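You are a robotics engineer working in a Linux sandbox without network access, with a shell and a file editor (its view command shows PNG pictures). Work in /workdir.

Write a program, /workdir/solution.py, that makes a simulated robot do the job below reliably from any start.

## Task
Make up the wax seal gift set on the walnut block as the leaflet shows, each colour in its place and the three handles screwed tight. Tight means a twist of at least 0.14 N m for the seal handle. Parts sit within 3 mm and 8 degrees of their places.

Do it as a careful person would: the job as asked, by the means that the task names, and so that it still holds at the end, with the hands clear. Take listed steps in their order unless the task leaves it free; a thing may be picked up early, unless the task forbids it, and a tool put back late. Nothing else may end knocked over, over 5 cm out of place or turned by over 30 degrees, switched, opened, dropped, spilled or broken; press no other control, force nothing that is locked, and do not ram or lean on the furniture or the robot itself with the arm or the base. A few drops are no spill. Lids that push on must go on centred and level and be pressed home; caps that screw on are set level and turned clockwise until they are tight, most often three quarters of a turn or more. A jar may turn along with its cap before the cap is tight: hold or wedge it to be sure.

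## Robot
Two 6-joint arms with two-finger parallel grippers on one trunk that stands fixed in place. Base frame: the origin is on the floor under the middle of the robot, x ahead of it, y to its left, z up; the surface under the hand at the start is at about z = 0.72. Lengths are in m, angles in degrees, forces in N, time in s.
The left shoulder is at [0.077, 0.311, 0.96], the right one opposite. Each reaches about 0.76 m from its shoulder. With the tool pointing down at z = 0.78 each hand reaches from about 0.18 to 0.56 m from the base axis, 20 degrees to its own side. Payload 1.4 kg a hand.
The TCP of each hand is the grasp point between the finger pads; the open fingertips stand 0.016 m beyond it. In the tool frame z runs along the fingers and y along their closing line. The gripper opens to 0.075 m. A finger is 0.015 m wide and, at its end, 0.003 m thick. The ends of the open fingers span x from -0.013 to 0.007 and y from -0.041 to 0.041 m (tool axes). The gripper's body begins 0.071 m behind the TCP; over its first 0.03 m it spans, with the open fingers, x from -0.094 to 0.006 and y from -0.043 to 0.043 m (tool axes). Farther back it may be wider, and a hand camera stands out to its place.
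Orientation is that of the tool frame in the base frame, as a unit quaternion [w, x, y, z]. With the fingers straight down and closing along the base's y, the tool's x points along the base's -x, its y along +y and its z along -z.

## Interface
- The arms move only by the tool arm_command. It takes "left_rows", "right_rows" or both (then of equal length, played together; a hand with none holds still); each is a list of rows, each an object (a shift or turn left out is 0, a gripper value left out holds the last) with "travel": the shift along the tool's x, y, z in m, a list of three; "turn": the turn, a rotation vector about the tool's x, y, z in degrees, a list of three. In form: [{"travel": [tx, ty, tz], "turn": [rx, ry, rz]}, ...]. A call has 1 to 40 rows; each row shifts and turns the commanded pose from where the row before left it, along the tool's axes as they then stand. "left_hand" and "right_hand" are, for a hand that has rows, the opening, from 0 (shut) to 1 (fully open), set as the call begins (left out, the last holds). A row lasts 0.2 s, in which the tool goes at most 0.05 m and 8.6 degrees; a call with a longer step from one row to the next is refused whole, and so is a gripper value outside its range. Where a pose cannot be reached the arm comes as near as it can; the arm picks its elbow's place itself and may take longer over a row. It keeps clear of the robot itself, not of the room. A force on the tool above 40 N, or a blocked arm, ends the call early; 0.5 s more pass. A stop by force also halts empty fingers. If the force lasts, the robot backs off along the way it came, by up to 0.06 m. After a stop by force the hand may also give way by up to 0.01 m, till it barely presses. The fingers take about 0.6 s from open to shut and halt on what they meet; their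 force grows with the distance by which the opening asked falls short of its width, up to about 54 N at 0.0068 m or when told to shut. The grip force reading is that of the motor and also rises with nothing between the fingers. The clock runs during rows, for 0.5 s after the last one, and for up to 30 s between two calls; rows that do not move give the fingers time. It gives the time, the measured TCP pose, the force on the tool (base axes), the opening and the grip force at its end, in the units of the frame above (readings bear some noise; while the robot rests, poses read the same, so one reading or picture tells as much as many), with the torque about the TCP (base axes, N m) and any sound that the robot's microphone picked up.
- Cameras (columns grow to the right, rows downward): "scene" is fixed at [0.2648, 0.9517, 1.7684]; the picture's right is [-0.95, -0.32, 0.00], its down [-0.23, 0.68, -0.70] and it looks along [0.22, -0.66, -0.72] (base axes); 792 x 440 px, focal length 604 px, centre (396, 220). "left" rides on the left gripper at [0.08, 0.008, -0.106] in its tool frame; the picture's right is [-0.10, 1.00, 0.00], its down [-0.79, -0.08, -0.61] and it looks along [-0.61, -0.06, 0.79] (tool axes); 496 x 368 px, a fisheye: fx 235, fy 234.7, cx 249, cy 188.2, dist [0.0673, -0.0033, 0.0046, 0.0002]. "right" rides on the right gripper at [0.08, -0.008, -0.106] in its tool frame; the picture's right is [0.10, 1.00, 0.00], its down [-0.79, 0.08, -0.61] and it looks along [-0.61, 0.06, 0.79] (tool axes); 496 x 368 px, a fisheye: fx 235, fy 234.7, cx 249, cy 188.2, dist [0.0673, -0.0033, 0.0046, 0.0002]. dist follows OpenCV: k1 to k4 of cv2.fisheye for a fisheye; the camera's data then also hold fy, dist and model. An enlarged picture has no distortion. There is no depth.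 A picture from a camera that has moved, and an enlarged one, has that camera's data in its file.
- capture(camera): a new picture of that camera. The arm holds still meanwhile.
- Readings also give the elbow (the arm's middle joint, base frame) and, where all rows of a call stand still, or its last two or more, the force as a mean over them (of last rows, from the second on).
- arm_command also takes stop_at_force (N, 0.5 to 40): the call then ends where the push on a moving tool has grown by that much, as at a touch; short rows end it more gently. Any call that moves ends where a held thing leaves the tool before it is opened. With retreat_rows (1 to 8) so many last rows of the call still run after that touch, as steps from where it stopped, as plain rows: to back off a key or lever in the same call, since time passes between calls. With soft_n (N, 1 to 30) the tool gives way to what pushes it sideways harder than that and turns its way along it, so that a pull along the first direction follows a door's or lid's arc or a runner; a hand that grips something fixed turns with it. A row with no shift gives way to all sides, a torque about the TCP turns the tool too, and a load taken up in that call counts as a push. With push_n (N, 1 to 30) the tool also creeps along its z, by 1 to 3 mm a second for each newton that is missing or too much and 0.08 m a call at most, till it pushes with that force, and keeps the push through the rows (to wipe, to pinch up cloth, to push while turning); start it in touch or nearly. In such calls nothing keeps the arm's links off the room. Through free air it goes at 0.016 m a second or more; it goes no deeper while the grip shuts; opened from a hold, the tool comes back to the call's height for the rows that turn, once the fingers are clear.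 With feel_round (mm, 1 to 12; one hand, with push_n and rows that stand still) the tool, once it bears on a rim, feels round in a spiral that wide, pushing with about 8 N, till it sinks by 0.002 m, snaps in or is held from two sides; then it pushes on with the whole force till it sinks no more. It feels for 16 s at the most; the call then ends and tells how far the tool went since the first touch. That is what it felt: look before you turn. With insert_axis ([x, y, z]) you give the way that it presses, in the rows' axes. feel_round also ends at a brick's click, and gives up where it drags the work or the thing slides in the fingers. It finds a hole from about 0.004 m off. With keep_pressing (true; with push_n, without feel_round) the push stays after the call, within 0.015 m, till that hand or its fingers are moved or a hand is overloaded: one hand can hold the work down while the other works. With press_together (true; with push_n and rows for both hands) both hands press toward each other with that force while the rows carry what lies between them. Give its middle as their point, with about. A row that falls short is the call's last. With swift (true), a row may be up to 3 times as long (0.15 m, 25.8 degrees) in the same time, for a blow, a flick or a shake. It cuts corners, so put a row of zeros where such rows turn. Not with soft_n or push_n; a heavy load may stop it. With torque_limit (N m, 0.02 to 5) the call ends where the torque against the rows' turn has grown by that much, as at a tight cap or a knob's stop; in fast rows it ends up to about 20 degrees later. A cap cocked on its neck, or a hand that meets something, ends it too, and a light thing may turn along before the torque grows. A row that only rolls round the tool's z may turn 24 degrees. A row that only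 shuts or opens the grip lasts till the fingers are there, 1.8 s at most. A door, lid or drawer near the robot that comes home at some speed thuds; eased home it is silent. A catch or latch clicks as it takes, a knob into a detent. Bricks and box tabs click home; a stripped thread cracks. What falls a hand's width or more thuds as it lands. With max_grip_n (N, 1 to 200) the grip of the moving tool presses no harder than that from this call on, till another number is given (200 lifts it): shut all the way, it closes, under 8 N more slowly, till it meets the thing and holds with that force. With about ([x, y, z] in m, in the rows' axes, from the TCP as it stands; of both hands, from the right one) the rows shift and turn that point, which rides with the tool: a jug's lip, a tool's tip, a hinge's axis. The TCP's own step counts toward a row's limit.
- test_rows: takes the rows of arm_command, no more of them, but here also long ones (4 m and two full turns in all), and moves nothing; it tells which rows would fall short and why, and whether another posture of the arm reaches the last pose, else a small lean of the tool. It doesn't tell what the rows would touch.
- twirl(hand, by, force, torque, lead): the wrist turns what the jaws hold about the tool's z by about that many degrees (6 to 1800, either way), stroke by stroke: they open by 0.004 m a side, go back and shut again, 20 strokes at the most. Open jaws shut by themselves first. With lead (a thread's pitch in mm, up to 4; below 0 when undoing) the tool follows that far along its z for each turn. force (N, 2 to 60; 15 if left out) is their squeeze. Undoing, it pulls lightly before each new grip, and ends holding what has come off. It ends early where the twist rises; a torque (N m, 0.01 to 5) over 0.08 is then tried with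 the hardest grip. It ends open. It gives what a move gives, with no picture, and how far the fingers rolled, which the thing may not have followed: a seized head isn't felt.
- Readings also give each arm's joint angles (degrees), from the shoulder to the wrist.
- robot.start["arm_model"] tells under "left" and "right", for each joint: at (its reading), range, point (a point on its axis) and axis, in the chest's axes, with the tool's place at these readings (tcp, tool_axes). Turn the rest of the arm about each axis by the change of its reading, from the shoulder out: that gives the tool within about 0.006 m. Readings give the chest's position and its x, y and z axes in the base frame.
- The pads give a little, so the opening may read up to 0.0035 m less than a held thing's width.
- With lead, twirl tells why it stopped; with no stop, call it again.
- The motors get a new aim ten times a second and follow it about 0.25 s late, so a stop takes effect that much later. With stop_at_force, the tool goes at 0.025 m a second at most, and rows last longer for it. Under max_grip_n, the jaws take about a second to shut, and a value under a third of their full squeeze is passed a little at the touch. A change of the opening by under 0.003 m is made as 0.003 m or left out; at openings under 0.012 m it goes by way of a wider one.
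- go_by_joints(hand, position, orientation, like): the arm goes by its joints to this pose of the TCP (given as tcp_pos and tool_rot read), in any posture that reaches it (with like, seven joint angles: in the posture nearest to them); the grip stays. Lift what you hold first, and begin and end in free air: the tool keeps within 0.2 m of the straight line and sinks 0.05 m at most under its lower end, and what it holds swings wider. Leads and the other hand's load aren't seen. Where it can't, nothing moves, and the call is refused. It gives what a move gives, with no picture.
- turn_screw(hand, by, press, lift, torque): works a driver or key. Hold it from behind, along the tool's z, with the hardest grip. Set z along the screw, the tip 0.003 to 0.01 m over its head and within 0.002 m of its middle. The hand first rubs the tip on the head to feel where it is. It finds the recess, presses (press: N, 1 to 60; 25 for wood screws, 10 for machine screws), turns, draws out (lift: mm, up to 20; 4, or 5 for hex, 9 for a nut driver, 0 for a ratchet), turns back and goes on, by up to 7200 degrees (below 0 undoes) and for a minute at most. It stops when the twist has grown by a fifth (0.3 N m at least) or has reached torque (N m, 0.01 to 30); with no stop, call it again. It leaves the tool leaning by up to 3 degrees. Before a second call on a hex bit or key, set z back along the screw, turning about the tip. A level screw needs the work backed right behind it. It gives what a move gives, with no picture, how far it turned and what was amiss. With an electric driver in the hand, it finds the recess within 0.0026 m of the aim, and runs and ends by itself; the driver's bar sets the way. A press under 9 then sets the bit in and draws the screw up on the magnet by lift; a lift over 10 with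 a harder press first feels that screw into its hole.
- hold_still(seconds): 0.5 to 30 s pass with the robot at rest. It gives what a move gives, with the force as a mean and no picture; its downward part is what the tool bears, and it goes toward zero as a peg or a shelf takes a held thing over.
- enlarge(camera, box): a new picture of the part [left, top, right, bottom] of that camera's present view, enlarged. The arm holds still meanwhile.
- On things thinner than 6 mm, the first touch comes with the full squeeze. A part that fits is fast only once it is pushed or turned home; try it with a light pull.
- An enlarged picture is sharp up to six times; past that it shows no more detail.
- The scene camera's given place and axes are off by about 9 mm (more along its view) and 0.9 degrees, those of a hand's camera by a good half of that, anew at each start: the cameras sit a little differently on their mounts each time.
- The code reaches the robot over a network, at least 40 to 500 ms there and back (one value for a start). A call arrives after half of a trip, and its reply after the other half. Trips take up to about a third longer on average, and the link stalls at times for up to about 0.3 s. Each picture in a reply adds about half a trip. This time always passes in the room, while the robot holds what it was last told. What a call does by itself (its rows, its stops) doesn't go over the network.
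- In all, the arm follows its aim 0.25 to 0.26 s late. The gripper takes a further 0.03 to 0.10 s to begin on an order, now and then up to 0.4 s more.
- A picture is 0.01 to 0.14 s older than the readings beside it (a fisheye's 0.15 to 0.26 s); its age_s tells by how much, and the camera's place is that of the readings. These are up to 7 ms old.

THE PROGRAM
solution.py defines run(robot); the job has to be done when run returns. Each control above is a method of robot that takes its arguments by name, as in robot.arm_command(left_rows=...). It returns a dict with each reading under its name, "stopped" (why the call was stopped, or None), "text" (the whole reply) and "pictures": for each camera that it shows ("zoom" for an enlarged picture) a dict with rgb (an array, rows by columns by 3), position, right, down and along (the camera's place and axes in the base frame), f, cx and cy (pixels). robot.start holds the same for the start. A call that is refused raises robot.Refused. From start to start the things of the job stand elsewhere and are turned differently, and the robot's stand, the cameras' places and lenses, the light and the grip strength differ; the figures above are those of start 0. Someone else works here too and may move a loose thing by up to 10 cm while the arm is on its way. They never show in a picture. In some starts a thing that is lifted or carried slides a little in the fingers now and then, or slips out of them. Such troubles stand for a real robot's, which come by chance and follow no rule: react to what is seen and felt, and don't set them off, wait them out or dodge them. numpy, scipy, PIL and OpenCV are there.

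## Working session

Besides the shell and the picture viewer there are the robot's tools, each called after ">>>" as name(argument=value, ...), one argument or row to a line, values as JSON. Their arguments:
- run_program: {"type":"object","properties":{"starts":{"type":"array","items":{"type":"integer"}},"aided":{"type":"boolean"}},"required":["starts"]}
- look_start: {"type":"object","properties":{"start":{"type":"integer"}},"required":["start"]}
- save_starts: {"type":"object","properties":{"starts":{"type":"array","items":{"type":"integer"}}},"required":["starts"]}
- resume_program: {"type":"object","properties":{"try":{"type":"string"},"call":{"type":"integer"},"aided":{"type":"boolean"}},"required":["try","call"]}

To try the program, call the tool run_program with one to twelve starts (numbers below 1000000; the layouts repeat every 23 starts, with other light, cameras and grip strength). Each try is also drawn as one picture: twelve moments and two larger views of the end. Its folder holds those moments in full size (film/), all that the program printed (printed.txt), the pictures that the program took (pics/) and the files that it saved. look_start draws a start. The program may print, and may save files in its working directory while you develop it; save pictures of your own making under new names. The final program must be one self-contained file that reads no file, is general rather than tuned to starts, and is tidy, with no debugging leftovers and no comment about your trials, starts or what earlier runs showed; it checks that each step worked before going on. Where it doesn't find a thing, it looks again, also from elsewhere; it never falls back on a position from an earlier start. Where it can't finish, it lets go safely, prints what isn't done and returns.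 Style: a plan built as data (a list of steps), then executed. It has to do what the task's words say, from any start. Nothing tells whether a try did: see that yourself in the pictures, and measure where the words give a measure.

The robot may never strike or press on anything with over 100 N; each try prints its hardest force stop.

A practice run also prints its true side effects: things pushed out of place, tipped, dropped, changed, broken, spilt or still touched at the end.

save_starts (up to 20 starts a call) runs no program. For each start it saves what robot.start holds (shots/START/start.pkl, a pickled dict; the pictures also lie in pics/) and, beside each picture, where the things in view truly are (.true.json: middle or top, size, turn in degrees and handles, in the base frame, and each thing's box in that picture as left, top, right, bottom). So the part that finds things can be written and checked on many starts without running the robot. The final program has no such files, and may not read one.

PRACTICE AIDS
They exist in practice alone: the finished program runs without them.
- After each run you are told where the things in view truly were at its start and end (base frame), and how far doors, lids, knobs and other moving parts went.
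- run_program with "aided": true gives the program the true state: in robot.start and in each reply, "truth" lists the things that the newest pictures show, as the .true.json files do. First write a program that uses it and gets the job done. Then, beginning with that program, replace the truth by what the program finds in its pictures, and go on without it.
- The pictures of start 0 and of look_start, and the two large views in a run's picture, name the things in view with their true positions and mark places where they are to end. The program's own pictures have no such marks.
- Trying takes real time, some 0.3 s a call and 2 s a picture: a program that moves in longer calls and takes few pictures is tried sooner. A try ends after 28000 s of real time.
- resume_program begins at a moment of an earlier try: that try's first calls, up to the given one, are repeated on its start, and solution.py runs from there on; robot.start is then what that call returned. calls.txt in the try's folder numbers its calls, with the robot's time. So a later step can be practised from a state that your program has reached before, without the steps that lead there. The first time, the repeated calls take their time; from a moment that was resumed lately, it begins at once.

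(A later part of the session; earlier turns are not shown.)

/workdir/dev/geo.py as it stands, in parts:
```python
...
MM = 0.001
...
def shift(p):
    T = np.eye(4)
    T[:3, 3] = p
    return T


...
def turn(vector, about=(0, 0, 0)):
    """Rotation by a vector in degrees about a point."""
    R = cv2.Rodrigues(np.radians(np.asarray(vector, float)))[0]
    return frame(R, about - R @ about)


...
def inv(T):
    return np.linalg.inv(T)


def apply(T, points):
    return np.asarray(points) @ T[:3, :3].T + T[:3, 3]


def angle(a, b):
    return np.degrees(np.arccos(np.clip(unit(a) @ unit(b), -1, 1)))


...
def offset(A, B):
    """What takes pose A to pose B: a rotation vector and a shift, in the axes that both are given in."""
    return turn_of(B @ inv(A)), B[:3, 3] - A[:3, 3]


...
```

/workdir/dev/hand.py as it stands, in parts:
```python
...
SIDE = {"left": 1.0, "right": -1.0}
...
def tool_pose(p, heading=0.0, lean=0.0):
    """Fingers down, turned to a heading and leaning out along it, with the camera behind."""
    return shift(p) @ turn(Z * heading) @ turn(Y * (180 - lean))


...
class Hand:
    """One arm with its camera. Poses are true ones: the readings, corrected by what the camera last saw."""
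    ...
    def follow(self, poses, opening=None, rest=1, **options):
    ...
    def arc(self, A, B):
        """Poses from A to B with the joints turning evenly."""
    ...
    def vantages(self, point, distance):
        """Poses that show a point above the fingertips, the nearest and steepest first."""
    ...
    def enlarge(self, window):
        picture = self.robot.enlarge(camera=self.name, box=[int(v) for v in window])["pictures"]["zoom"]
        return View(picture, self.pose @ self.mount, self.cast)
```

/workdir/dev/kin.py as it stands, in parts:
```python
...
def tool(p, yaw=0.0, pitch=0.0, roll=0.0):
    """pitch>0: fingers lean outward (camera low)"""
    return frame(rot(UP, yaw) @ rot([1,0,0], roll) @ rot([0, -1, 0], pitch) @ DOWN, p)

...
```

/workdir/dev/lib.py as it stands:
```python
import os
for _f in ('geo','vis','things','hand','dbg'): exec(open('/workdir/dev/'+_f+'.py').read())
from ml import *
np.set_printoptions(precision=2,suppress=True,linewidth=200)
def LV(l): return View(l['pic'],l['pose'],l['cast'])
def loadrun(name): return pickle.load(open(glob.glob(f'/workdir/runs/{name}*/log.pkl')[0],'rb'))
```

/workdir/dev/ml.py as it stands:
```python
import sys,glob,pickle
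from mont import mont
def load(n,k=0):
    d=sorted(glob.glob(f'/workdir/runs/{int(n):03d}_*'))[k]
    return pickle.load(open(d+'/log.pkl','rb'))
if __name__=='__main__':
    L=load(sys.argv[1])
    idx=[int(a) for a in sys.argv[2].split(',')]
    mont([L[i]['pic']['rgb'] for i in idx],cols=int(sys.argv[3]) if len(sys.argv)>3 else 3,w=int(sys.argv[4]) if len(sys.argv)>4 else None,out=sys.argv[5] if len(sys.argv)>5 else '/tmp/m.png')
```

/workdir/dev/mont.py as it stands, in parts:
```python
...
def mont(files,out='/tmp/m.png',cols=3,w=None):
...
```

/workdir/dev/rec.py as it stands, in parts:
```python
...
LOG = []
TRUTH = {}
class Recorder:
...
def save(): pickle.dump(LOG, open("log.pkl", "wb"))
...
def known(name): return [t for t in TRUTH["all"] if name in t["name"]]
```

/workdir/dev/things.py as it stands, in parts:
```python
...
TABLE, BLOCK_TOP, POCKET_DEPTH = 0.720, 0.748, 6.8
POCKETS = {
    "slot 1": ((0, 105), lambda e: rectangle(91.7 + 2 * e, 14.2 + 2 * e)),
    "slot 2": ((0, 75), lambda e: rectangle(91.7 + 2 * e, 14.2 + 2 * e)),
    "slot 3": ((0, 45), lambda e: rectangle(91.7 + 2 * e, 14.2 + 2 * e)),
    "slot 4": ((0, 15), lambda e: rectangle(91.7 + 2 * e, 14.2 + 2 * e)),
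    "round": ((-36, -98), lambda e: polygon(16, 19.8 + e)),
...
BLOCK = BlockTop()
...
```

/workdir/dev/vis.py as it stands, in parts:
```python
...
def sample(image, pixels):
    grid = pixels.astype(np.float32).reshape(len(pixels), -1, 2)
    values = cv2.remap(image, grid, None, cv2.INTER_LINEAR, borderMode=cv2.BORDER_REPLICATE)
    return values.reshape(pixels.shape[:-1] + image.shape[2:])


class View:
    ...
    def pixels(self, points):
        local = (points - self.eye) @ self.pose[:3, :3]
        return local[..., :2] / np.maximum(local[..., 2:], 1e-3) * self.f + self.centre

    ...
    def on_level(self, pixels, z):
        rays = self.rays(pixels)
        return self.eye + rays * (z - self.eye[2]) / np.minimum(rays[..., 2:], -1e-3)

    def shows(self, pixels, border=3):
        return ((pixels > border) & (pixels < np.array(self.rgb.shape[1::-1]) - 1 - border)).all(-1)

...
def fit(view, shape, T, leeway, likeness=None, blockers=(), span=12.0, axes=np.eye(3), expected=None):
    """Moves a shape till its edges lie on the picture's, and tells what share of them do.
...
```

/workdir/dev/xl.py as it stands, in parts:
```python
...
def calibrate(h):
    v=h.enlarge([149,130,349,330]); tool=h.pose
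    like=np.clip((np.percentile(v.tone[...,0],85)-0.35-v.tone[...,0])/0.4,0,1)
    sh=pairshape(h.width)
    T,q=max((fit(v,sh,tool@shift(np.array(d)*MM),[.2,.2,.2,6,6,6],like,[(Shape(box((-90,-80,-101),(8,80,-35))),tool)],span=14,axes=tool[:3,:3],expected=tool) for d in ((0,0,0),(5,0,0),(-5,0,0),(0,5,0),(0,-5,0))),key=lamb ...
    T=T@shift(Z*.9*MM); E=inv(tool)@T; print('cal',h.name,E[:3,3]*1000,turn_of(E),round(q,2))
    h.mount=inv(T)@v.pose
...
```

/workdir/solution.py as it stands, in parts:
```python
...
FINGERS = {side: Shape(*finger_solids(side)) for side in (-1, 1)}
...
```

```bash
cd /workdir/dev; cat > e10.py <<'E'

def run(robot):
    try: trial(Recorder(robot))
    finally: save()
def trial(robot):
    H={n:Hand(robot,n) for n in SIDE}
    robot.capture(camera='scene')
    c=known('walnut'); y0=c[0]['centre'][1] if c else 0.025
    def go(h,p,d,tag):
        T=next(h.vantages(np.array(p),d)); h.follow(h.arc(h.pose,T),rest=0); v=h.enlarge([149,0,349,200]); LOG[-1]['tag']=tag; LOG[-1]['aim']=p
    def park(h): h.follow(h.arc(h.pose,tool_pose([.3,.44*SIDE[h.name],.95])),rest=0)
    for h in H.values(): park(h); calibrate(h); LOG[-1]['tag']='cal'
    for h in H.values():
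        s=SIDE[h.name]
        go(h,[.54,.025+.03*s,.745],.42,'block')
        c=known('walnut'); y0=c[0]['centre'][1] if c else y0
        for x,y in ((.64,.13),(.64,.39),(.37,.39),(.37,.13)): go(h,[x,y0+s*y,.735],.36,'survey')
        P=[t for t in TRUTH['all'] if any(k in t['name'] for k in ('seal die','wax stick','tea light','seal handle')) and t['centre'][0]<.8 and t['centre'][1]*s>0]
        for t in sorted(P,key=lambda t:t['centre'][1]): go(h,t['centre'],.22,'close '+t['name'])
        park(h)
    LOG[0]['all']=TRUTH['all']
E
./mk.sh geo.py vis.py things.py hand.py rec.py dbg.py xl.py e10.py
```

```text
(no output)
```

>>> run_program(
  starts=[0,1,2,3,4,5,6,7,8,9,10,11],
  aided=true,
)

```text
start 0: the program ran to its end; ended at 56 s after 49 calls; force stops 0; side effects: none; picture: runs/018_start0/film.png
truly, at the start (base frame, m): square seal die middle [0.613, -0.254, 0.741], turned 72.0 degrees; hexagonal seal die middle [0.413, -0.155, 0.741], turned 159.0 degrees; triangular seal die middle [0.627, -0.07, 0.741], turned -99.0 degrees; sealing wax stick middle [0.577, 0.241, 0.736], turned 92.0 degrees; sealing wax stick middle [0.608, 0.33, 0.736], turned 32.0 degrees; sealing wax stick middle [0.516, 0.423, 0.726], turned -143.0 degrees; sealing wax stick middle [0.456, 0.225, 0.736], turned -112.0 degrees; tea light middle [0.399, 0.154, 0.737], turned -70.0 degrees; seal handle middle [0.459, -0.295, 0.741], turned -10.0 degrees; seal handle middle [0.646, -0.311, 0.736], turned 4.0 degrees; seal handle middle [0.503, -0.213, 0.743], turned -177.0 degrees; walnut gift block middle [0.515, 0.025, 0.738], turned -90.0 degrees; seal set kit board middle [0.515, 0.025, 0.732], turned -90.0 degrees
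truly, at the end (base frame, m): square seal die middle [0.613, -0.254, 0.741], turned 72.0 degrees; hexagonal seal die middle [0.413, -0.155, 0.741], turned 159.0 degrees; triangular seal die middle [0.627, -0.07, 0.741], turned -99.0 degrees; sealing wax stick middle [0.577, 0.241, 0.736], turned 92.0 degrees; sealing wax stick middle [0.608, 0.33, 0.736], turned 32.0 degrees; sealing wax stick middle [0.516, 0.423, 0.726], turned -143.0 degrees; sealing wax stick middle [0.456, 0.225, 0.736], turned -112.0 degrees; tea light middle [0.399, 0.154, 0.737], turned -70.0 degrees; seal handle middle [0.459, -0.295, 0.741], turned -10.0 degrees; seal handle middle [0.646, -0.311, 0.736], turned 4.0 degrees; seal handle middle [0.503, -0.213, 0.743], turned -177.0 degrees; round stamp middle [0.46, -0.67, 0.736], turned -90.0 degrees; folded blue t-shirt middle [0.29, -0.747, 0.751], turned -89.0 degrees; folded blue t-shirt middle [0.294, -0.754, 0.73], turned -91.0 degrees
cal left [-0.21  1.9   6.6 ] [ 0.05 -0.12  0.11] 0.71
cal right [-5.74 -0.34  1.28] [ 0.12  0.03 -0.1 ] 0.7

start 1: the program ran to its end; ended at 50 s after 49 calls; force stops 0; side effects: none; picture: runs/018_start1/film.png
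truly, at the start (base frame, m): square seal die middle [0.631, -0.363, 0.732], turned 136.0 degrees; hexagonal seal die middle [0.61, -0.279, 0.741], turned 50.0 degrees; triangular seal die middle [0.489, -0.151, 0.741], turned 179.0 degrees; sealing wax stick middle [0.498, 0.31, 0.736], turned -87.0 degrees; sealing wax stick middle [0.562, 0.378, 0.736], turned -173.0 degrees; sealing wax stick middle [0.442, 0.223, 0.736], turned -170.0 degrees; sealing wax stick middle [0.378, 0.399, 0.727], turned -4.0 degrees; tea light middle [0.546, 0.237, 0.737], turned 45.0 degrees; seal handle middle [0.389, -0.137, 0.738], turned 148.0 degrees; seal handle middle [0.377, -0.281, 0.734], turned -155.0 degrees; seal handle middle [0.499, -0.348, 0.738], turned -130.0 degrees; folded blue t-shirt middle [0.29, -0.747, 0.751], turned -89.0 degrees; round stamp middle [0.46, -0.67, 0.736], turned -90.0 degrees; walnut gift block middle [0.515, 0.025, 0.738], turned -90.0 degrees; seal set kit board middle [0.515, 0.025, 0.732], turned -90.0 degrees; folded blue t-shirt middle [0.294, -0.754, 0.73], turned -91.0 degrees
truly, at the end (base frame, m): square seal die middle [0.631, -0.363, 0.732], turned 136.0 degrees; hexagonal seal die middle [0.61, -0.279, 0.741], turned 50.0 degrees; triangular seal die middle [0.489, -0.151, 0.741], turned 179.0 degrees; sealing wax stick middle [0.498, 0.31, 0.736], turned -87.0 degrees; sealing wax stick middle [0.562, 0.378, 0.736], turned -173.0 degrees; sealing wax stick middle [0.442, 0.223, 0.736], turned -170.0 degrees; sealing wax stick middle [0.378, 0.399, 0.727], turned -4.0 degrees; tea light middle [0.546, 0.237, 0.737], turned 45.0 degrees; seal handle middle [0.389, -0.137, 0.738], turned 148.0 degrees; seal handle middle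 [0.377, -0.281, 0.734], turned -155.0 degrees; seal handle middle [0.499, -0.348, 0.738], turned -130.0 degrees; round stamp middle [0.46, -0.67, 0.736], turned -90.0 degrees; folded blue t-shirt middle [0.29, -0.747, 0.751], turned -89.0 degrees; folded blue t-shirt middle [0.294, -0.754, 0.73], turned -91.0 degrees
cal left [0.77 1.8  5.82] [ 0.   -0.09  0.12] 0.68
cal right [-0.74 -0.41  5.11] [ 0.09 -0.12  0.01] 0.71

start 2: the program ran to its end; ended at 47 s after 49 calls; force stops 0; side effects: none; picture: runs/018_start2/film.png
truly, at the start (base frame, m): square seal die middle [0.562, -0.317, 0.732], turned 47.0 degrees; hexagonal seal die middle [0.378, 0.039, 0.732], turned 120.0 degrees; triangular seal die middle [0.404, -0.108, 0.741], turned -34.0 degrees; sealing wax stick middle [0.571, 0.436, 0.736], turned -179.0 degrees; sealing wax stick middle [0.522, 0.311, 0.736], turned -4.0 degrees; sealing wax stick middle [0.633, 0.368, 0.736], turned 178.0 degrees; sealing wax stick middle [0.595, 0.267, 0.736], turned 59.0 degrees; tea light middle [0.453, 0.321, 0.737], turned 14.0 degrees; seal handle middle [0.662, -0.19, 0.735], turned 126.0 degrees; seal handle middle [0.648, -0.296, 0.738], turned -75.0 degrees; seal handle middle [0.441, -0.217, 0.741], turned -113.0 degrees; folded blue t-shirt middle [0.29, -0.697, 0.751], turned -89.0 degrees; round stamp middle [0.46, -0.62, 0.736], turned -90.0 degrees; folded blue t-shirt middle [0.294, -0.704, 0.73], turned -91.0 degrees
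truly, at the end (base frame, m): square seal die middle [0.562, -0.317, 0.732], turned 47.0 degrees; hexagonal seal die middle [0.378, 0.039, 0.732], turned 120.0 degrees; triangular seal die middle [0.404, -0.108, 0.741], turned -34.0 degrees; sealing wax stick middle [0.571, 0.436, 0.736], turned -179.0 degrees; sealing wax stick middle [0.522, 0.311, 0.736], turned -4.0 degrees; sealing wax stick middle [0.633, 0.368, 0.736], turned 178.0 degrees; sealing wax stick middle [0.595, 0.267, 0.736], turned 59.0 degrees; tea light middle [0.453, 0.321, 0.737], turned 14.0 degrees; seal handle middle [0.662, -0.19, 0.735], turned 126.0 degrees; seal handle middle [0.648, -0.296, 0.738], turned -75.0 degrees; seal handle middle [0.441, -0.217, 0.741], turned -113.0 degrees; round stamp middle [0.46, -0.62, 0.736], turned -90.0 degrees; folded blue t-shirt middle [0.29, -0.697, 0.751], turned -89.0 degrees; folded blue t-shirt middle [0.294, -0.704, 0.73], turned -91.0 degrees
cal left [ 3.95 -3.86 -4.15] [-0.17 -0.02 -0.01] 0.64
cal right [ 1.05 -3.13 -6.02] [-0.19 -0.06 -0.09] 0.66

start 3: the program ran to its end; ended at 74 s after 49 calls; force stops 0; side effects: none; picture: runs/018_start3/film.png
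truly, at the start (base frame, m): square seal die middle [0.618, -0.188, 0.741], turned -130.0 degrees; hexagonal seal die middle [0.601, -0.094, 0.741], turned 22.0 degrees; triangular seal die middle [0.368, -0.106, 0.727], turned 95.0 degrees; sealing wax stick middle [0.469, 0.367, 0.736], turned -108.0 degrees; sealing wax stick middle [0.43, 0.508, 0.734], turned -180.0 degrees; sealing wax stick middle [0.384, 0.171, 0.726], turned 4.0 degrees; sealing wax stick middle [0.583, 0.437, 0.736], turned -166.0 degrees; tea light middle [0.561, 0.337, 0.737], turned 34.0 degrees; seal handle middle [0.394, -0.239, 0.739], turned -143.0 degrees; seal handle middle [0.48, -0.11, 0.741], turned -91.0 degrees; seal handle middle [0.66, 0.041, 0.734], turned -43.0 degrees; round stamp middle [0.46, -0.57, 0.736], turned -90.0 degrees; folded blue t-shirt middle [0.29, -0.647, 0.751], turned -89.0 degrees; folded blue t-shirt middle [0.294, -0.654, 0.73], turned -91.0 degrees; walnut gift block middle [0.515, 0.125, 0.738], turned -90.0 degrees; seal set kit board middle [0.515, 0.125, 0.732], turned -90.0 degrees
truly, at the end (base frame, m): square seal die middle [0.618, -0.188, 0.741], turned -130.0 degrees; hexagonal seal die middle [0.601, -0.094, 0.741], turned 22.0 degrees; triangular seal die middle [0.368, -0.106, 0.727], turned 95.0 degrees; sealing wax stick middle [0.469, 0.367, 0.736], turned -108.0 degrees; sealing wax stick middle [0.43, 0.508, 0.734], turned -180.0 degrees; sealing wax stick middle [0.384, 0.171, 0.726], turned 4.0 degrees; sealing wax stick middle [0.583, 0.437, 0.736], turned -166.0 degrees; tea light middle [0.561, 0.337, 0.737], turned 34.0 degrees; seal handle middle [0.394, -0.239, 0.739], turned -143.0 degrees; seal handle middle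 [0.48, -0.11, 0.741], turned -91.0 degrees; seal handle middle [0.66, 0.041, 0.734], turned -43.0 degrees; folded blue t-shirt middle [0.29, -0.647, 0.751], turned -89.0 degrees; round stamp middle [0.46, -0.57, 0.736], turned -90.0 degrees; folded blue t-shirt middle [0.294, -0.654, 0.73], turned -91.0 degrees; walnut gift block middle [0.515, 0.125, 0.738], turned -90.0 degrees
cal left [ 1.27 -1.14 -5.07] [ 0.07  0.02 -0.1 ] 0.65
cal right [2.69 3.1  5.46] [ 0.07 -0.1   0.07] 0.67

start 4: the program ran to its end; ended at 49 s after 49 calls; force stops 0; side effects: none; picture: runs/018_start4/film.png
truly, at the start (base frame, m): square seal die middle [0.482, -0.426, 0.741], turned 67.0 degrees; hexagonal seal die middle [0.446, -0.282, 0.741], turned 125.0 degrees; triangular seal die middle [0.377, -0.157, 0.732], turned 87.0 degrees; sealing wax stick middle [0.371, 0.113, 0.726], turned -5.0 degrees; sealing wax stick middle [0.49, 0.132, 0.736], turned 83.0 degrees; sealing wax stick middle [0.627, 0.231, 0.736], turned -16.0 degrees; sealing wax stick middle [0.427, 0.31, 0.727], turned 95.0 degrees; tea light middle [0.531, 0.318, 0.728], turned -30.0 degrees; seal handle middle [0.663, -0.263, 0.732], turned 16.0 degrees; seal handle middle [0.289, -0.133, 0.732], turned 43.0 degrees; seal handle middle [0.54, -0.317, 0.747], turned -76.0 degrees; walnut gift block middle [0.515, -0.075, 0.738], turned -90.0 degrees; seal set kit board middle [0.515, -0.075, 0.732], turned -90.0 degrees; embossing roller carrier plate middle [0.66, 0.715, 0.865], slid to 0.0 (shut 0.0, open 0.25)
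truly, at the end (base frame, m): square seal die middle [0.482, -0.426, 0.741], turned 67.0 degrees; hexagonal seal die middle [0.446, -0.282, 0.741], turned 125.0 degrees; triangular seal die middle [0.377, -0.157, 0.732], turned 87.0 degrees; sealing wax stick middle [0.371, 0.113, 0.726], turned -5.0 degrees; sealing wax stick middle [0.49, 0.132, 0.736], turned 83.0 degrees; sealing wax stick middle [0.627, 0.231, 0.736], turned -16.0 degrees; sealing wax stick middle [0.427, 0.31, 0.727], turned 95.0 degrees; tea light middle [0.531, 0.318, 0.728], turned -30.0 degrees; seal handle middle [0.663, -0.263, 0.732], turned 16.0 degrees; seal handle middle [0.289, -0.133, 0.732], turned 43.0 degrees; seal handle middle [0.54, -0.317, 0.747], turned -76.0 degrees; round stamp middle [0.46, -0.77, 0.736], turned -90.0 degrees
truly, parts that move: embossing roller carrier plate slides from 0 (shut) to 250 (open) mm: 0 at the start, 0 to 0 on the way, 0 at the end
cal left [ 2.24 -2.97 -3.41] [-0.18 -0.06  0.19] 0.55
cal right [-5.74  0.33 -0.91] [-0.16 -0.    0.17] 0.72

start 5: the program ran to its end; ended at 43 s after 49 calls; force stops 0; side effects: none; picture: runs/018_start5/film.png
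truly, at the start (base frame, m): square seal die middle [0.628, -0.286, 0.741], turned -38.0 degrees; hexagonal seal die middle [0.614, -0.364, 0.741], turned -111.0 degrees; triangular seal die middle [0.509, -0.332, 0.741], turned 164.0 degrees; sealing wax stick middle [0.46, 0.315, 0.727], turned -84.0 degrees; sealing wax stick middle [0.594, 0.301, 0.735], turned -53.0 degrees; sealing wax stick middle [0.426, 0.079, 0.736], turned -87.0 degrees; sealing wax stick middle [0.492, 0.213, 0.736], turned -29.0 degrees; tea light middle [0.376, 0.186, 0.728], turned -57.0 degrees; seal handle middle [0.602, -0.296, 0.741], turned -161.0 degrees; seal handle middle [0.389, -0.306, 0.738], turned 119.0 degrees; seal handle middle [0.464, -0.417, 0.741], turned -104.0 degrees; folded blue t-shirt middle [0.29, -0.847, 0.751], turned -89.0 degrees; round stamp middle [0.46, -0.77, 0.736], turned -90.0 degrees; folded blue t-shirt middle [0.294, -0.854, 0.73], turned -91.0 degrees; embossing roller carrier plate middle [0.66, 0.715, 0.865], slid to 0.0 (shut 0.0, open 0.25)
truly, at the end (base frame, m): square seal die middle [0.628, -0.286, 0.741], turned -38.0 degrees; hexagonal seal die middle [0.614, -0.364, 0.741], turned -111.0 degrees; triangular seal die middle [0.509, -0.332, 0.741], turned 164.0 degrees; sealing wax stick middle [0.46, 0.315, 0.727], turned -84.0 degrees; sealing wax stick middle [0.594, 0.301, 0.735], turned -53.0 degrees; sealing wax stick middle [0.426, 0.079, 0.736], turned -87.0 degrees; sealing wax stick middle [0.492, 0.213, 0.736], turned -29.0 degrees; tea light middle [0.376, 0.186, 0.728], turned -57.0 degrees; seal handle middle [0.602, -0.296, 0.741], turned -161.0 degrees; seal handle middle [0.389, -0.306, 0.738], turned 119.0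 degrees; seal handle middle [0.464, -0.417, 0.741], turned -104.0 degrees; round stamp middle [0.46, -0.77, 0.736], turned -90.0 degrees
truly, parts that move: embossing roller carrier plate slides from 0 (shut) to 250 (open) mm: 0 at the start, 0 to 0 on the way, 0 at the end
cal left [ 1.29 -5.07 -2.88] [ 0.09 -0.11 -0.02] 0.5
cal right [-1.34  1.4   1.93] [-0.29  0.01  0.19] 0.72

start 6: the program ran to its end; ended at 48 s after 49 calls; force stops 0; side effects: none; picture: runs/018_start6/film.png
truly, at the start (base frame, m): square seal die middle [0.513, -0.353, 0.739], turned -141.0 degrees; hexagonal seal die middle [0.596, -0.356, 0.738], turned -116.0 degrees; triangular seal die middle [0.656, -0.207, 0.727], turned -77.0 degrees; sealing wax stick middle [0.625, 0.2, 0.736], turned 172.0 degrees; sealing wax stick middle [0.506, 0.247, 0.736], turned 10.0 degrees; sealing wax stick middle [0.379, 0.382, 0.727], turned 161.0 degrees; sealing wax stick middle [0.563, 0.359, 0.736], turned -124.0 degrees; tea light middle [0.58, 0.215, 0.737], turned 88.0 degrees; seal handle middle [0.394, -0.238, 0.739], turned -115.0 degrees; seal handle middle [0.507, -0.274, 0.741], turned 15.0 degrees; seal handle middle [0.537, -0.174, 0.745], turned -159.0 degrees; folded blue t-shirt middle [0.29, -0.747, 0.751], turned -89.0 degrees; round stamp middle [0.46, -0.67, 0.736], turned -90.0 degrees; folded blue t-shirt middle [0.294, -0.754, 0.73], turned -91.0 degrees; embossing roller carrier plate middle [0.66, 0.815, 0.865], slid to 0.0 (shut 0.0, open 0.25)
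truly, at the end (base frame, m): square seal die middle [0.513, -0.353, 0.739], turned -141.0 degrees; hexagonal seal die middle [0.596, -0.356, 0.738], turned -116.0 degrees; triangular seal die middle [0.656, -0.207, 0.727], turned -77.0 degrees; sealing wax stick middle [0.625, 0.2, 0.736], turned 172.0 degrees; sealing wax stick middle [0.506, 0.247, 0.736], turned 10.0 degrees; sealing wax stick middle [0.379, 0.382, 0.727], turned 161.0 degrees; sealing wax stick middle [0.563, 0.359, 0.736], turned -124.0 degrees; tea light middle [0.58, 0.215, 0.737], turned 88.0 degrees; seal handle middle [0.394, -0.238, 0.739], turned -115.0 degrees; seal handle middle [0.507, -0.274, 0.741], turned 15.0 degrees; seal handle middle [0.537, -0.174, 0.745], turned -159.0 degrees; round stamp middle [0.46, -0.67, 0.736], turned -90.0 degrees; folded blue t-shirt middle [0.29, -0.747, 0.751], turned -89.0 degrees; folded blue t-shirt middle [0.294, -0.754, 0.73], turned -91.0 degrees
truly, parts that move: embossing roller carrier plate slides from 0 (shut) to 250 (open) mm: 0 at the start, 0 to 0 on the way, 0 at the end
cal left [ 1.27  0.06 -0.03] [ 0.18 -0.09 -0.06] 0.62
cal right [ 0.74 -0.3  -1.83] [-0.06 -0.26  0.22] 0.62

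start 7: the program ran to its end; ended at 46 s after 49 calls; force stops 0; side effects: none; picture: runs/018_start7/film.png
truly, at the start (base frame, m): square seal die middle [0.388, -0.412, 0.732], turned 141.0 degrees; hexagonal seal die middle [0.514, -0.41, 0.737], turned -96.0 degrees; triangular seal die middle [0.442, -0.383, 0.741], turned 69.0 degrees; sealing wax stick middle [0.436, 0.245, 0.736], turned 50.0 degrees; sealing wax stick middle [0.378, 0.114, 0.726], turned 1.0 degrees; sealing wax stick middle [0.447, 0.354, 0.735], turned 36.0 degrees; sealing wax stick middle [0.396, -0.032, 0.736], turned 150.0 degrees; tea light middle [0.603, 0.331, 0.737], turned 147.0 degrees; seal handle middle [0.638, -0.282, 0.738], turned 88.0 degrees; seal handle middle [0.645, -0.118, 0.736], turned 19.0 degrees; seal handle middle [0.561, -0.452, 0.732], turned -160.0 degrees; folded blue t-shirt middle [0.29, -0.797, 0.751], turned -89.0 degrees; folded blue t-shirt middle [0.294, -0.804, 0.73], turned -91.0 degrees; round stamp middle [0.46, -0.72, 0.736], turned -90.0 degrees
truly, at the end (base frame, m): square seal die middle [0.388, -0.412, 0.732], turned 141.0 degrees; hexagonal seal die middle [0.514, -0.41, 0.737], turned -96.0 degrees; triangular seal die middle [0.442, -0.383, 0.741], turned 69.0 degrees; sealing wax stick middle [0.436, 0.245, 0.736], turned 50.0 degrees; sealing wax stick middle [0.378, 0.114, 0.726], turned 1.0 degrees; sealing wax stick middle [0.447, 0.354, 0.735], turned 36.0 degrees; sealing wax stick middle [0.396, -0.032, 0.736], turned 150.0 degrees; tea light middle [0.603, 0.331, 0.737], turned 147.0 degrees; seal handle middle [0.638, -0.282, 0.738], turned 88.0 degrees; seal handle middle [0.645,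 -0.118, 0.736], turned 19.0 degrees; seal handle middle [0.561, -0.452, 0.732], turned -160.0 degrees; round stamp middle [0.46, -0.72, 0.736], turned -90.0 degrees; folded blue t-shirt middle [0.29, -0.797, 0.751], turned -89.0 degrees; folded blue t-shirt middle [0.294, -0.804, 0.73], turned -91.0 degrees
cal left [ 1.53 -5.96  0.97] [ 0.25 -0.1   0.1 ] 0.63
cal right [11.87 -9.18 -6.74] [-0.21  0.08  0.42] 0.67

start 8: the program ran to its end; ended at 46 s after 49 calls; force stops 0; side effects: none; picture: runs/018_start8/film.png
truly, at the start (base frame, m): square seal die middle [0.423, -0.366, 0.732], turned 38.0 degrees; hexagonal seal die middle [0.648, -0.039, 0.737], turned 97.0 degrees; triangular seal die middle [0.628, 0.113, 0.741], turned -83.0 degrees; sealing wax stick middle [0.418, 0.303, 0.736], turned 85.0 degrees; sealing wax stick middle [0.513, 0.272, 0.736], turned -176.0 degrees; sealing wax stick middle [0.5, 0.367, 0.736], turned 134.0 degrees; sealing wax stick middle [0.375, 0.395, 0.727], turned 163.0 degrees; tea light middle [0.604, 0.264, 0.737], turned -147.0 degrees; seal handle middle [0.419, -0.274, 0.741], turned -138.0 degrees; seal handle middle [0.43, -0.22, 0.741], turned -111.0 degrees; seal handle middle [0.529, -0.27, 0.743], turned -154.0 degrees; walnut gift block middle [0.515, 0.025, 0.738], turned -90.0 degrees; seal set kit board middle [0.515, 0.025, 0.732], turned -90.0 degrees
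truly, at the end (base frame, m): square seal die middle [0.423, -0.366, 0.732], turned 38.0 degrees; hexagonal seal die middle [0.648, -0.039, 0.737], turned 97.0 degrees; triangular seal die middle [0.628, 0.113, 0.741], turned -83.0 degrees; sealing wax stick middle [0.418, 0.303, 0.736], turned 85.0 degrees; sealing wax stick middle [0.513, 0.272, 0.736], turned -176.0 degrees; sealing wax stick middle [0.5, 0.367, 0.736], turned 134.0 degrees; sealing wax stick middle [0.375, 0.395, 0.727], turned 163.0 degrees; tea light middle [0.604, 0.264, 0.737], turned -147.0 degrees; seal handle middle [0.419, -0.274, 0.741], turned -138.0 degrees; seal handle middle [0.43, -0.22, 0.741], turned -111.0 degrees; seal handle middle [0.529, -0.27, 0.743], turned -154.0 degrees; round stamp middle [0.46, -0.67, 0.736], turned -90.0 degrees; folded blue t-shirt middle [0.29, -0.747, 0.751], turned -89.0 degrees; folded blue t-shirt middle [0.294, -0.754, 0.73], turned -91.0 degrees
cal left [ 2.   -3.95 -3.23] [-0.2   0.02  0.07] 0.61
cal right [ 0.54 -4.22  2.34] [ 0.25 -0.11 -0.12] 0.69

start 9: the program ran to its end; ended at 47 s after 49 calls; force stops 0; side effects: none; picture: runs/018_start9/film.png
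truly, at the start (base frame, m): square seal die middle [0.613, -0.263, 0.741], turned 133.0 degrees; hexagonal seal die middle [0.428, -0.148, 0.741], turned -24.0 degrees; triangular seal die middle [0.371, 0.122, 0.732], turned 66.0 degrees; sealing wax stick middle [0.53, 0.33, 0.736], turned -92.0 degrees; sealing wax stick middle [0.382, 0.199, 0.734], turned 32.0 degrees; sealing wax stick middle [0.375, 0.401, 0.726], turned 40.0 degrees; sealing wax stick middle [0.467, 0.392, 0.736], turned 145.0 degrees; tea light middle [0.56, 0.375, 0.737], turned -84.0 degrees; seal handle middle [0.503, -0.245, 0.743], turned -175.0 degrees; seal handle middle [0.488, -0.156, 0.741], turned -23.0 degrees; seal handle middle [0.737, -0.053, 0.732], turned 7.0 degrees; walnut gift block middle [0.515, 0.025, 0.738], turned -90.0 degrees; seal set kit board middle [0.515, 0.025, 0.732], turned -90.0 degrees; folded blue t-shirt middle [0.29, -0.747, 0.751], turned -89.0 degrees; round stamp middle [0.46, -0.67, 0.736], turned -90.0 degrees; folded blue t-shirt middle [0.294, -0.754, 0.73], turned -91.0 degrees
truly, at the end (base frame, m): square seal die middle [0.613, -0.263, 0.741], turned 133.0 degrees; hexagonal seal die middle [0.428, -0.148, 0.741], turned -24.0 degrees; triangular seal die middle [0.371, 0.122, 0.732], turned 66.0 degrees; sealing wax stick middle [0.53, 0.33, 0.736], turned -92.0 degrees; sealing wax stick middle [0.382, 0.199, 0.734], turned 32.0 degrees; sealing wax stick middle [0.375, 0.401, 0.726], turned 40.0 degrees; sealing wax stick middle [0.467, 0.392, 0.736], turned 145.0 degrees; tea light middle [0.56, 0.375, 0.737], turned -84.0 degrees; seal handle middle [0.503, -0.245, 0.743], turned -175.0 degrees; seal handle middle [0.488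, -0.156, 0.741], turned -23.0 degrees; seal handle middle [0.737, -0.053, 0.732], turned 7.0 degrees; round stamp middle [0.46, -0.67, 0.736], turned -90.0 degrees; folded blue t-shirt middle [0.29, -0.747, 0.751], turned -89.0 degrees; folded blue t-shirt middle [0.294, -0.754, 0.73], turned -91.0 degrees
cal left [-1.11 -3.09 -0.41] [ 0.26 -0.09 -0.2 ] 0.7
cal right [-0.09 -2.24  4.22] [ 0.23 -0.25 -0.09] 0.66

start 10: the program ran to its end; ended at 47 s after 49 calls; force stops 0; side effects: none; picture: runs/018_start10/film.png
truly, at the start (base frame, m): square seal die middle [0.397, -0.039, 0.741], turned 130.0 degrees; hexagonal seal die middle [0.378, -0.215, 0.732], turned 137.0 degrees; triangular seal die middle [0.447, -0.245, 0.741], turned -139.0 degrees; sealing wax stick middle [0.465, 0.415, 0.736], turned -85.0 degrees; sealing wax stick middle [0.494, 0.328, 0.736], turned -104.0 degrees; sealing wax stick middle [0.381, 0.345, 0.734], turned 67.0 degrees; sealing wax stick middle [0.375, 0.219, 0.734], turned -105.0 degrees; tea light middle [0.507, 0.493, 0.737], turned -117.0 degrees; seal handle middle [0.588, -0.309, 0.732], turned 123.0 degrees; seal handle middle [0.714, -0.033, 0.732], turned -99.0 degrees; seal handle middle [0.387, 0.081, 0.736], turned 143.0 degrees; folded blue t-shirt middle [0.29, -0.647, 0.751], turned -89.0 degrees; folded blue t-shirt middle [0.294, -0.654, 0.73], turned -91.0 degrees; round stamp middle [0.46, -0.57, 0.736], turned -90.0 degrees; walnut gift block middle [0.515, 0.125, 0.738], turned -90.0 degrees; seal set kit board middle [0.515, 0.125, 0.732], turned -90.0 degrees
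truly, at the end (base frame, m): square seal die middle [0.397, -0.039, 0.741], turned 130.0 degrees; hexagonal seal die middle [0.378, -0.215, 0.732], turned 137.0 degrees; triangular seal die middle [0.447, -0.245, 0.741], turned -139.0 degrees; sealing wax stick middle [0.465, 0.415, 0.736], turned -85.0 degrees; sealing wax stick middle [0.494, 0.328, 0.736], turned -104.0 degrees; sealing wax stick middle [0.381, 0.345, 0.734], turned 67.0 degrees; sealing wax stick middle [0.375, 0.219, 0.734], turned -105.0 degrees; tea light middle [0.507, 0.493, 0.737], turned -117.0 degrees; seal handle middle [0.588, -0.309, 0.732], turned 123.0 degrees; seal handle middle [0.714, -0.033, 0.732], turned -99.0 degrees; seal handle middle [0.387, 0.081, 0.736], turned 143.0 degrees; folded blue t-shirt middle [0.29, -0.647, 0.751], turned -89.0 degrees; round stamp middle [0.46, -0.57, 0.736], turned -90.0 degrees; folded blue t-shirt middle [0.294, -0.654, 0.73], turned -91.0 degrees; walnut gift block middle [0.515, 0.125, 0.738], turned -90.0 degrees; seal set kit board middle [0.515, 0.125, 0.732], turned -90.0 degrees
cal left [ 6.31  0.32 -0.  ] [ 0.26 -0.06 -0.05] 0.63
cal right [ 0.47 -1.4   0.97] [-0.15 -0.03  0.23] 0.7

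start 11: the program ran to its end; ended at 50 s after 49 calls; force stops 0; side effects: none; picture: runs/018_start11/film.png
truly, at the start (base frame, m): square seal die middle [0.459, 0.029, 0.741], turned 2.0 degrees; hexagonal seal die middle [0.511, -0.04, 0.741], turned 149.0 degrees; triangular seal die middle [0.431, 0.129, 0.737], turned -119.0 degrees; sealing wax stick middle [0.426, 0.361, 0.726], turned 154.0 degrees; sealing wax stick middle [0.547, 0.32, 0.736], turned 79.0 degrees; sealing wax stick middle [0.559, 0.513, 0.734], turned -1.0 degrees; sealing wax stick middle [0.644, 0.502, 0.735], turned -139.0 degrees; tea light middle [0.504, 0.504, 0.734], turned 125.0 degrees; seal handle middle [0.562, -0.168, 0.741], turned 9.0 degrees; seal handle middle [0.427, -0.268, 0.732], turned -129.0 degrees; seal handle middle [0.73, -0.101, 0.732], turned 48.0 degrees; walnut gift block middle [0.565, 0.125, 0.738], turned -90.0 degrees; folded blue t-shirt middle [0.34, -0.647, 0.751], turned -89.0 degrees; seal set kit board middle [0.565, 0.125, 0.732], turned -90.0 degrees; folded blue t-shirt middle [0.344, -0.654, 0.73], turned -91.0 degrees; round stamp middle [0.51, -0.57, 0.736], turned -90.0 degrees
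truly, at the end (base frame, m): square seal die middle [0.459, 0.029, 0.741], turned 2.0 degrees; hexagonal seal die middle [0.511, -0.04, 0.741], turned 149.0 degrees; triangular seal die middle [0.431, 0.129, 0.737], turned -119.0 degrees; sealing wax stick middle [0.426, 0.361, 0.726], turned 154.0 degrees; sealing wax stick middle [0.547, 0.32, 0.736], turned 79.0 degrees; sealing wax stick middle [0.559, 0.513, 0.734], turned -1.0 degrees; sealing wax stick middle [0.644, 0.502, 0.735], turned -139.0 degrees; tea light middle [0.504, 0.504, 0.734], turned 125.0 degrees; seal handle middle [0.562, -0.168, 0.741], turned 9.0 degrees; seal handle middle [0.427, -0.268, 0.732], turned -129.0 degrees; seal handle middle [0.73, -0.101, 0.732], turned 48.0 degrees; folded blue t-shirt middle [0.34, -0.647, 0.751], turned -89.0 degrees; folded blue t-shirt middle [0.344, -0.654, 0.73], turned -91.0 degrees; round stamp middle [0.51, -0.57, 0.736], turned -90.0 degrees
cal left [-5.11 -5.56  3.37] [-0.01 -0.12 -0.01] 0.71
cal right [ 0.43  5.56 -1.57] [-0.1   0.    0.06] 0.72
```

```bash
cd /workdir/dev; cat > sv.py <<'E'
from lib import *
import sys
def SL(n): return pickle.load(open(f'/workdir/runs/018_start{n}/log.pkl','rb'))
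if __name__=='__main__':
    L=SL(sys.argv[1]); mont([l['pic']['rgb'] for l in L if any(l['tag'].startswith(t) for t in sys.argv[2].split(','))],cols=int(sys.argv[3]),w=int(sys.argv[4]))
E
python3 sv.py 4 block,survey 5 320
```

```text
(no output)
```

View /tmp/m.png

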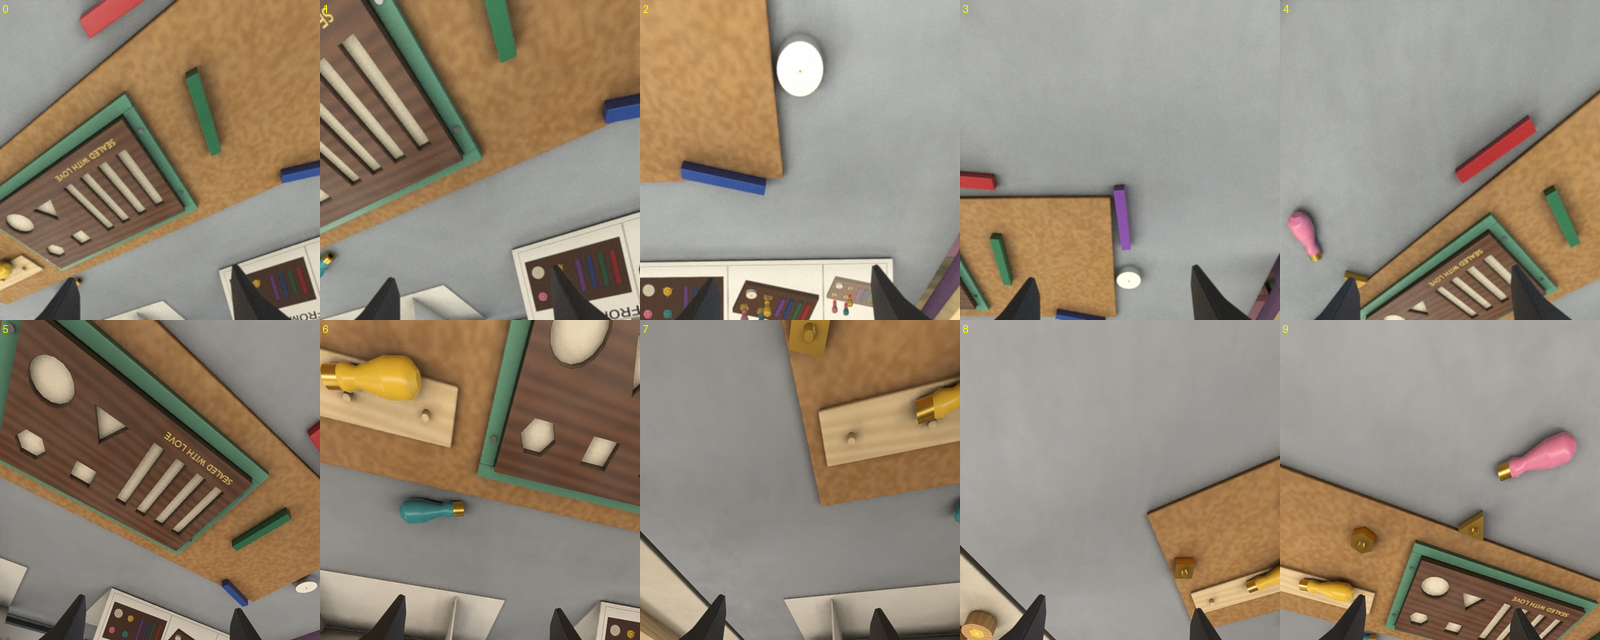

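```bash
cd /workdir/dev; cat > c14.py <<'E'
from sv import *
import time
def search_block(view):
    step=3*MM; middle=view.on_level(view.centre,BLOCK_TOP)
    pattern=np.zeros((87,50),np.float32)
    for centre,outline in POCKETS.values():
        cv2.fillPoly(pattern,[np.int32(8*((outline(0)+centre)*MM/step+[24.5,43]))],1,shift=3)
    pattern=cv2.GaussianBlur(pattern,(0,0),1.5)
    grid=np.dstack([*np.meshgrid(*[np.arange(-110,111)*step]*2),np.zeros((221,221))])
    bright=cv2.GaussianBlur(view.tone[...,0],(0,0),3)
    found=[]
    for yaw in range(0,360,6):
        T=shift(middle)@turn(Z*yaw)
        match=cv2.matchTemplate(sample(bright,view.pixels(apply(T,grid))),pattern,cv2.TM_CCOEFF)
        _,score,_,(i,j)=cv2.minMaxLoc(match)
        found.append((score/(pattern.var()*pattern.size),T@shift(grid[j,i]+np.array([24.5,43,0])*step)))
    found.sort(key=lambda f:-f[0])
    return found[0][1],found[0][0],max(s for s,T in found if angle(T[:3,0],found[0][1][:3,0])>30)
def pale(v): return np.clip((v.tone[...,0]-np.percentile(v.tone[...,0],25)-0.15)/0.5,0,1)
def blk(l): return [(FINGERS[s],l['tool']@shift(s*Y*l['width']/2)) for s in (-1,1)]
def trueB(L):
    c=[t for t in L[0]['all'] if 'walnut' in t['name']][0]['centre']; return shift([c[0],c[1],BLOCK_TOP])
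if __name__=='__main__':
  out={}
  for n in range(12):
    L=SL(n); B=trueB(L)
    for l in L:
        if l['tag']!='block': continue
        v=LV(l); t=time.time(); T,s,s2=search_block(v); t=time.time()-t
        R=[fit(v,BLOCK,T@shift(np.array(d)*MM),[3,3,4,10,10,12],pale(v),blk(l),span=12) for d in ((0,0,0),(0,0,10),(0,0,-10))]
        F,q=max(R,key=lambda b:b[1]); new=B@inv(F)@l['tool']; r,p=offset(l['tool'],new); out[n,l['hand']]=(r,p)
        print(n,l['hand'][0],'%.2f %.2f'%(s,s2),'q',np.array([b[1] for b in R]),'err',r,p*1000,'%.1fs'%t)
  pickle.dump(out,open('/tmp/err.pkl','wb'))
E
python3 c14.py
```

```text
0 l 0.50 0.39 q [0.68 0.68 0.68] err [-1.14  4.77  1.11] [-1.39  7.21 -4.63] 0.2s
0 r 0.63 0.59 q [0.13 0.13 0.13] err [   2.8    -1.52 -139.77] [ 99.3  737.81   7.16] 0.2s
1 l 0.52 0.43 q [0.23 0.15 0.18] err [-0.91  0.85 79.69] [  67.71 -600.18    7.94] 0.2s
1 r 0.52 0.50 q [0.73 0.73 0.73] err [-2.33 -0.52  1.61] [-0.5  -0.22 -0.94] 0.2s
2 l 0.55 0.53 q [0.14 0.   0.12] err [ -0.11   0.25 -48.16] [169.68 561.76   3.44] 0.2s
2 r 0.39 0.35 q [0.06 0.   0.06] err [   0.96   -0.76 -127.34] [136.98 837.12  -5.22] 0.2s
3 l 0.44 0.43 q [0.07 0.05 0.12] err [ -0.42  -0.02 -87.1 ] [180.87 489.08  19.32] 0.2s
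3 r 0.46 0.40 q [0.68 0.68 0.68] err [-1.57  2.31 -0.39] [-0.62 -5.08 -1.88] 0.1s
4 l 0.41 0.40 q [0.15 0.21 0.2 ] err [-2.54  2.59 92.12] [ 170.89 -722.86    7.3 ] 0.1s
4 r 0.68 0.63 q [0.11 0.   0.14] err [  -2.55   -1.01 -137.52] [ 97.51 674.76  14.9 ] 0.2s
5 l 0.49 0.39 q [0.1  0.1  0.09] err [-4.13  4.09 79.27] [  28.16 -681.01   39.87] 0.2s
5 r 0.42 0.39 q [0.16 0.14 0.14] err [ 0.19 -3.04 -4.56] [-367.49 -193.44  -19.54] 0.2s
6 l 0.48 0.43 q [0.1  0.09 0.09] err [ -0.21   0.13 -93.22] [217.99 364.71 -13.11] 0.2s
6 r 0.53 0.45 q [0.08 0.1  0.07] err [   0.94   -1.92 -111.52] [115.63 713.24 -27.34] 0.2s
7 l 0.55 0.48 q [0.15 0.19 0.19] err [ 3.12 -1.68 93.01] [ 150.26 -600.44  -23.76] 0.2s
7 r 0.64 0.52 q [0.12 0.12 0.13] err [  -0.57   -0.91 -131.47] [ 48.64 551.32  -4.49] 0.2s
8 l 0.45 0.44 q [0.1  0.14 0.11] err [  1.7   -4.12 156.  ] [  99.98 -588.55  -40.06] 0.1s
8 r 0.53 0.50 q [0.28 0.   0.21] err [ 0.06  1.   29.65] [ -36.63 -479.77    3.5 ] 0.2s
9 l 0.46 0.44 q [0.14 0.16 0.16] err [-1.38  0.27  0.22] [-360.31  -40.7    -0.78] 0.1s
9 r 0.42 0.41 q [0.06 0.07 0.06] err [  2.76   4.21 -86.21] [ 74.63 509.15   6.25] 0.2s
10 l 0.66 0.44 q [0.75 0.75 0.75] err [2.48 1.1  0.14] [ 0.22  5.92 -2.62] 0.2s
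10 r 0.47 0.41 q [0.18 0.19 0.16] err [  -1.56   -1.09 -134.6 ] [ 76.51 753.48 -27.09] 0.2s
11 l 0.57 0.38 q [0.75 0.75 0.75] err [ 0.25 -0.35  0.61] [-1.74 -0.38  0.91] 0.2s
11 r 0.48 0.45 q [0.68 0.68 0.68] err [0.57 0.78 1.01] [-4.12 -1.37 -0.92] 0.1s
```

```bash
cd /workdir/dev; cat > c15.py <<'E'
from c14 import *
from PIL import Image, ImageDraw
def locate(l,B):
    v=LV(l); tool=l['tool']
    R=[fit(v,BLOCK,turn(d,tool[:3,3])@B,[3,3,3,8,8,8],pale(v),blk(l),span=16) for d in [np.zeros(3)]+[s*3.5*a for a in (X,Y,Z) for s in (-1,1)]]
    F,q=max(R,key=lambda b:b[1]); v.pose=B@inv(F)@v.pose
    return v,q,offset(tool,B@inv(F)@tool)
def ortho(v,B,z,xr,yr,step):
    g=np.dstack([*np.meshgrid(np.arange(*xr,step),np.arange(*yr,step),indexing='ij'),0*np.add.outer(np.arange(*xr,step),np.arange(*yr,step))+z])*MM
    px=v.pixels(apply(B,g)); im=sample(v.rgb,px); im[~v.shows(px,0)]=0
    return im
def gridded(im,xr,yr,step,every=20):
    I=Image.fromarray(im); d=ImageDraw.Draw(I)
    for x in range(int(np.ceil(xr[0]/every))*every,xr[1],every): r=(x-xr[0])/step; d.line([0,r,8,r],fill=(255,255,0)); d.text((10,r-5),str(x),fill=(255,255,0))
    for y in range(int(np.ceil(yr[0]/every))*every,yr[1],every):
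        c=(y-yr[0])/step; d.line([c,0,c,8],fill=(255,255,0)); d.text((c-8,10),str(y),fill=(255,255,0))
        for x in range(int(np.ceil(xr[0]/every))*every,xr[1],every): d.point([c,(x-xr[0])/step],fill=(0,255,255))
    return np.array(I)
if __name__=='__main__':
  out=[]
  for n,i,z,xr,yr in ((4,8,-4,(-110,110),(-250,0)),(4,8,-13,(-20,130),(-250,-100)),(0,0,-4,(-110,110),(-160,160))):
    pass
  for n in (0,4,11):
    L=SL(n); B=trueB(L)
    for i,l in enumerate(L):
        if l['tag'] in('block','survey'):
            v,q,e=locate(l,B)
            print(n,i,l['hand'],np.array(l['aim']),'%.2f'%q,e[0],e[1]*1000)
            if q>.5 and l['tag']=='block': out.append(gridded(ortho(v,B,-4,(-130,130),(-200,200),.5),(-130,130),(-200,200),.5))
  mont(out[:4],cols=2)
E
python3 c15.py
```

```text
0 2 left [0.54 0.06 0.74] 0.68 [-1.15  4.77  1.11] [-1.38  7.27 -4.72]
0 3 left [0.64 0.15 0.73] 0.71 [-1.87  4.5   1.46] [-4.19  6.05 -6.11]
0 4 left [0.64 0.42 0.73] 0.00 [-0.  0. -0.] [0. 0. 0.]
0 5 left [0.37 0.42 0.73] 0.00 [ 0. -0. -0.] [0. 0. 0.]
0 6 left [0.37 0.15 0.73] 0.52 [-0.98  4.94  1.83] [-0.46  3.24 -0.58]
0 12 right [ 0.54 -0.    0.74] 0.73 [ 0.05 -3.28  3.79] [-1.72  5.98  4.96]
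0 13 right [ 0.64 -0.11  0.73] 0.72 [-0.79 -3.37  3.67] [-1.14  2.64  5.29]
0 14 right [ 0.64 -0.36  0.73] 0.00 [ 0. -0. -0.] [0. 0. 0.]
0 15 right [ 0.37 -0.36  0.73] 0.00 [ 0.  0. -0.] [0. 0. 0.]
0 16 right [ 0.37 -0.11  0.73] 0.60 [ 0.75 -2.77  3.85] [-1.84  8.23  3.72]
4 2 left [0.54 0.06 0.74] 0.66 [-1.78 -0.22  0.86] [-2.2  -3.35  2.25]
4 3 left [0.64 0.06 0.73] 0.66 [-1.83 -0.62  0.74] [-2.45 -2.26  2.19]
4 4 left [0.64 0.32 0.73] 0.00 [ 0. -0.  0.] [0. 0. 0.]
4 5 left [0.37 0.32 0.73] 0.38 [-2.93 -1.5  -0.33] [-5.76 -9.33  7.01]
4 6 left [0.37 0.06 0.73] 0.56 [-1.25  0.13  1.57] [-4.05 -5.24  1.84]
4 12 right [ 0.54 -0.    0.74] 0.77 [-0.14 -0.34 -2.34] [-2.63  1.6   0.4 ]
4 13 right [ 0.64 -0.21  0.73] 0.67 [-0.21 -0.57 -2.6 ] [-1.93  0.97  0.87]
4 14 right [ 0.64 -0.47  0.73] 0.00 [0. 0. 0.] [0. 0. 0.]
4 15 right [ 0.37 -0.47  0.73] 0.00 [ 0. -0. -0.] [0. 0. 0.]
4 16 right [ 0.37 -0.21  0.73] 0.61 [-0.59 -0.61 -2.57] [-0.43  2.58  1.17]
11 2 left [0.54 0.06 0.74] 0.75 [ 0.24 -0.35  0.61] [-1.74 -0.34  0.93]
11 3 left [0.64 0.26 0.73] 0.71 [ 0.21 -0.18  0.76] [-1.29  0.38  1.22]
11 4 left [0.64 0.52 0.73] 0.00 [ 0. -0.  0.] [0. 0. 0.]
11 5 left [0.37 0.52 0.73] 0.00 [-0.  0. -0.] [0. 0. 0.]
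11 6 left [0.37 0.26 0.73] 0.47 [0.16 0.71 0.73] [ 4.17 -0.11  4.74]
11 14 right [ 0.54 -0.    0.74] 0.68 [0.56 0.8  1.01] [-4.15 -1.42 -0.66]
11 15 right [ 0.64 -0.01  0.73] 0.78 [1.   0.47 1.14] [-1.54 -2.16 -0.12]
11 16 right [ 0.64 -0.27  0.73] 0.00 [ 0.  0. -0.] [0. 0. 0.]
11 17 right [ 0.37 -0.27  0.73] 0.47 [ 3.2   0.48 -0.12] [-1.87 -1.6  -4.1 ]
11 18 right [ 0.37 -0.01  0.73] 0.52 [0.45 1.21 0.43] [-2.05 -1.43 -1.87]
```

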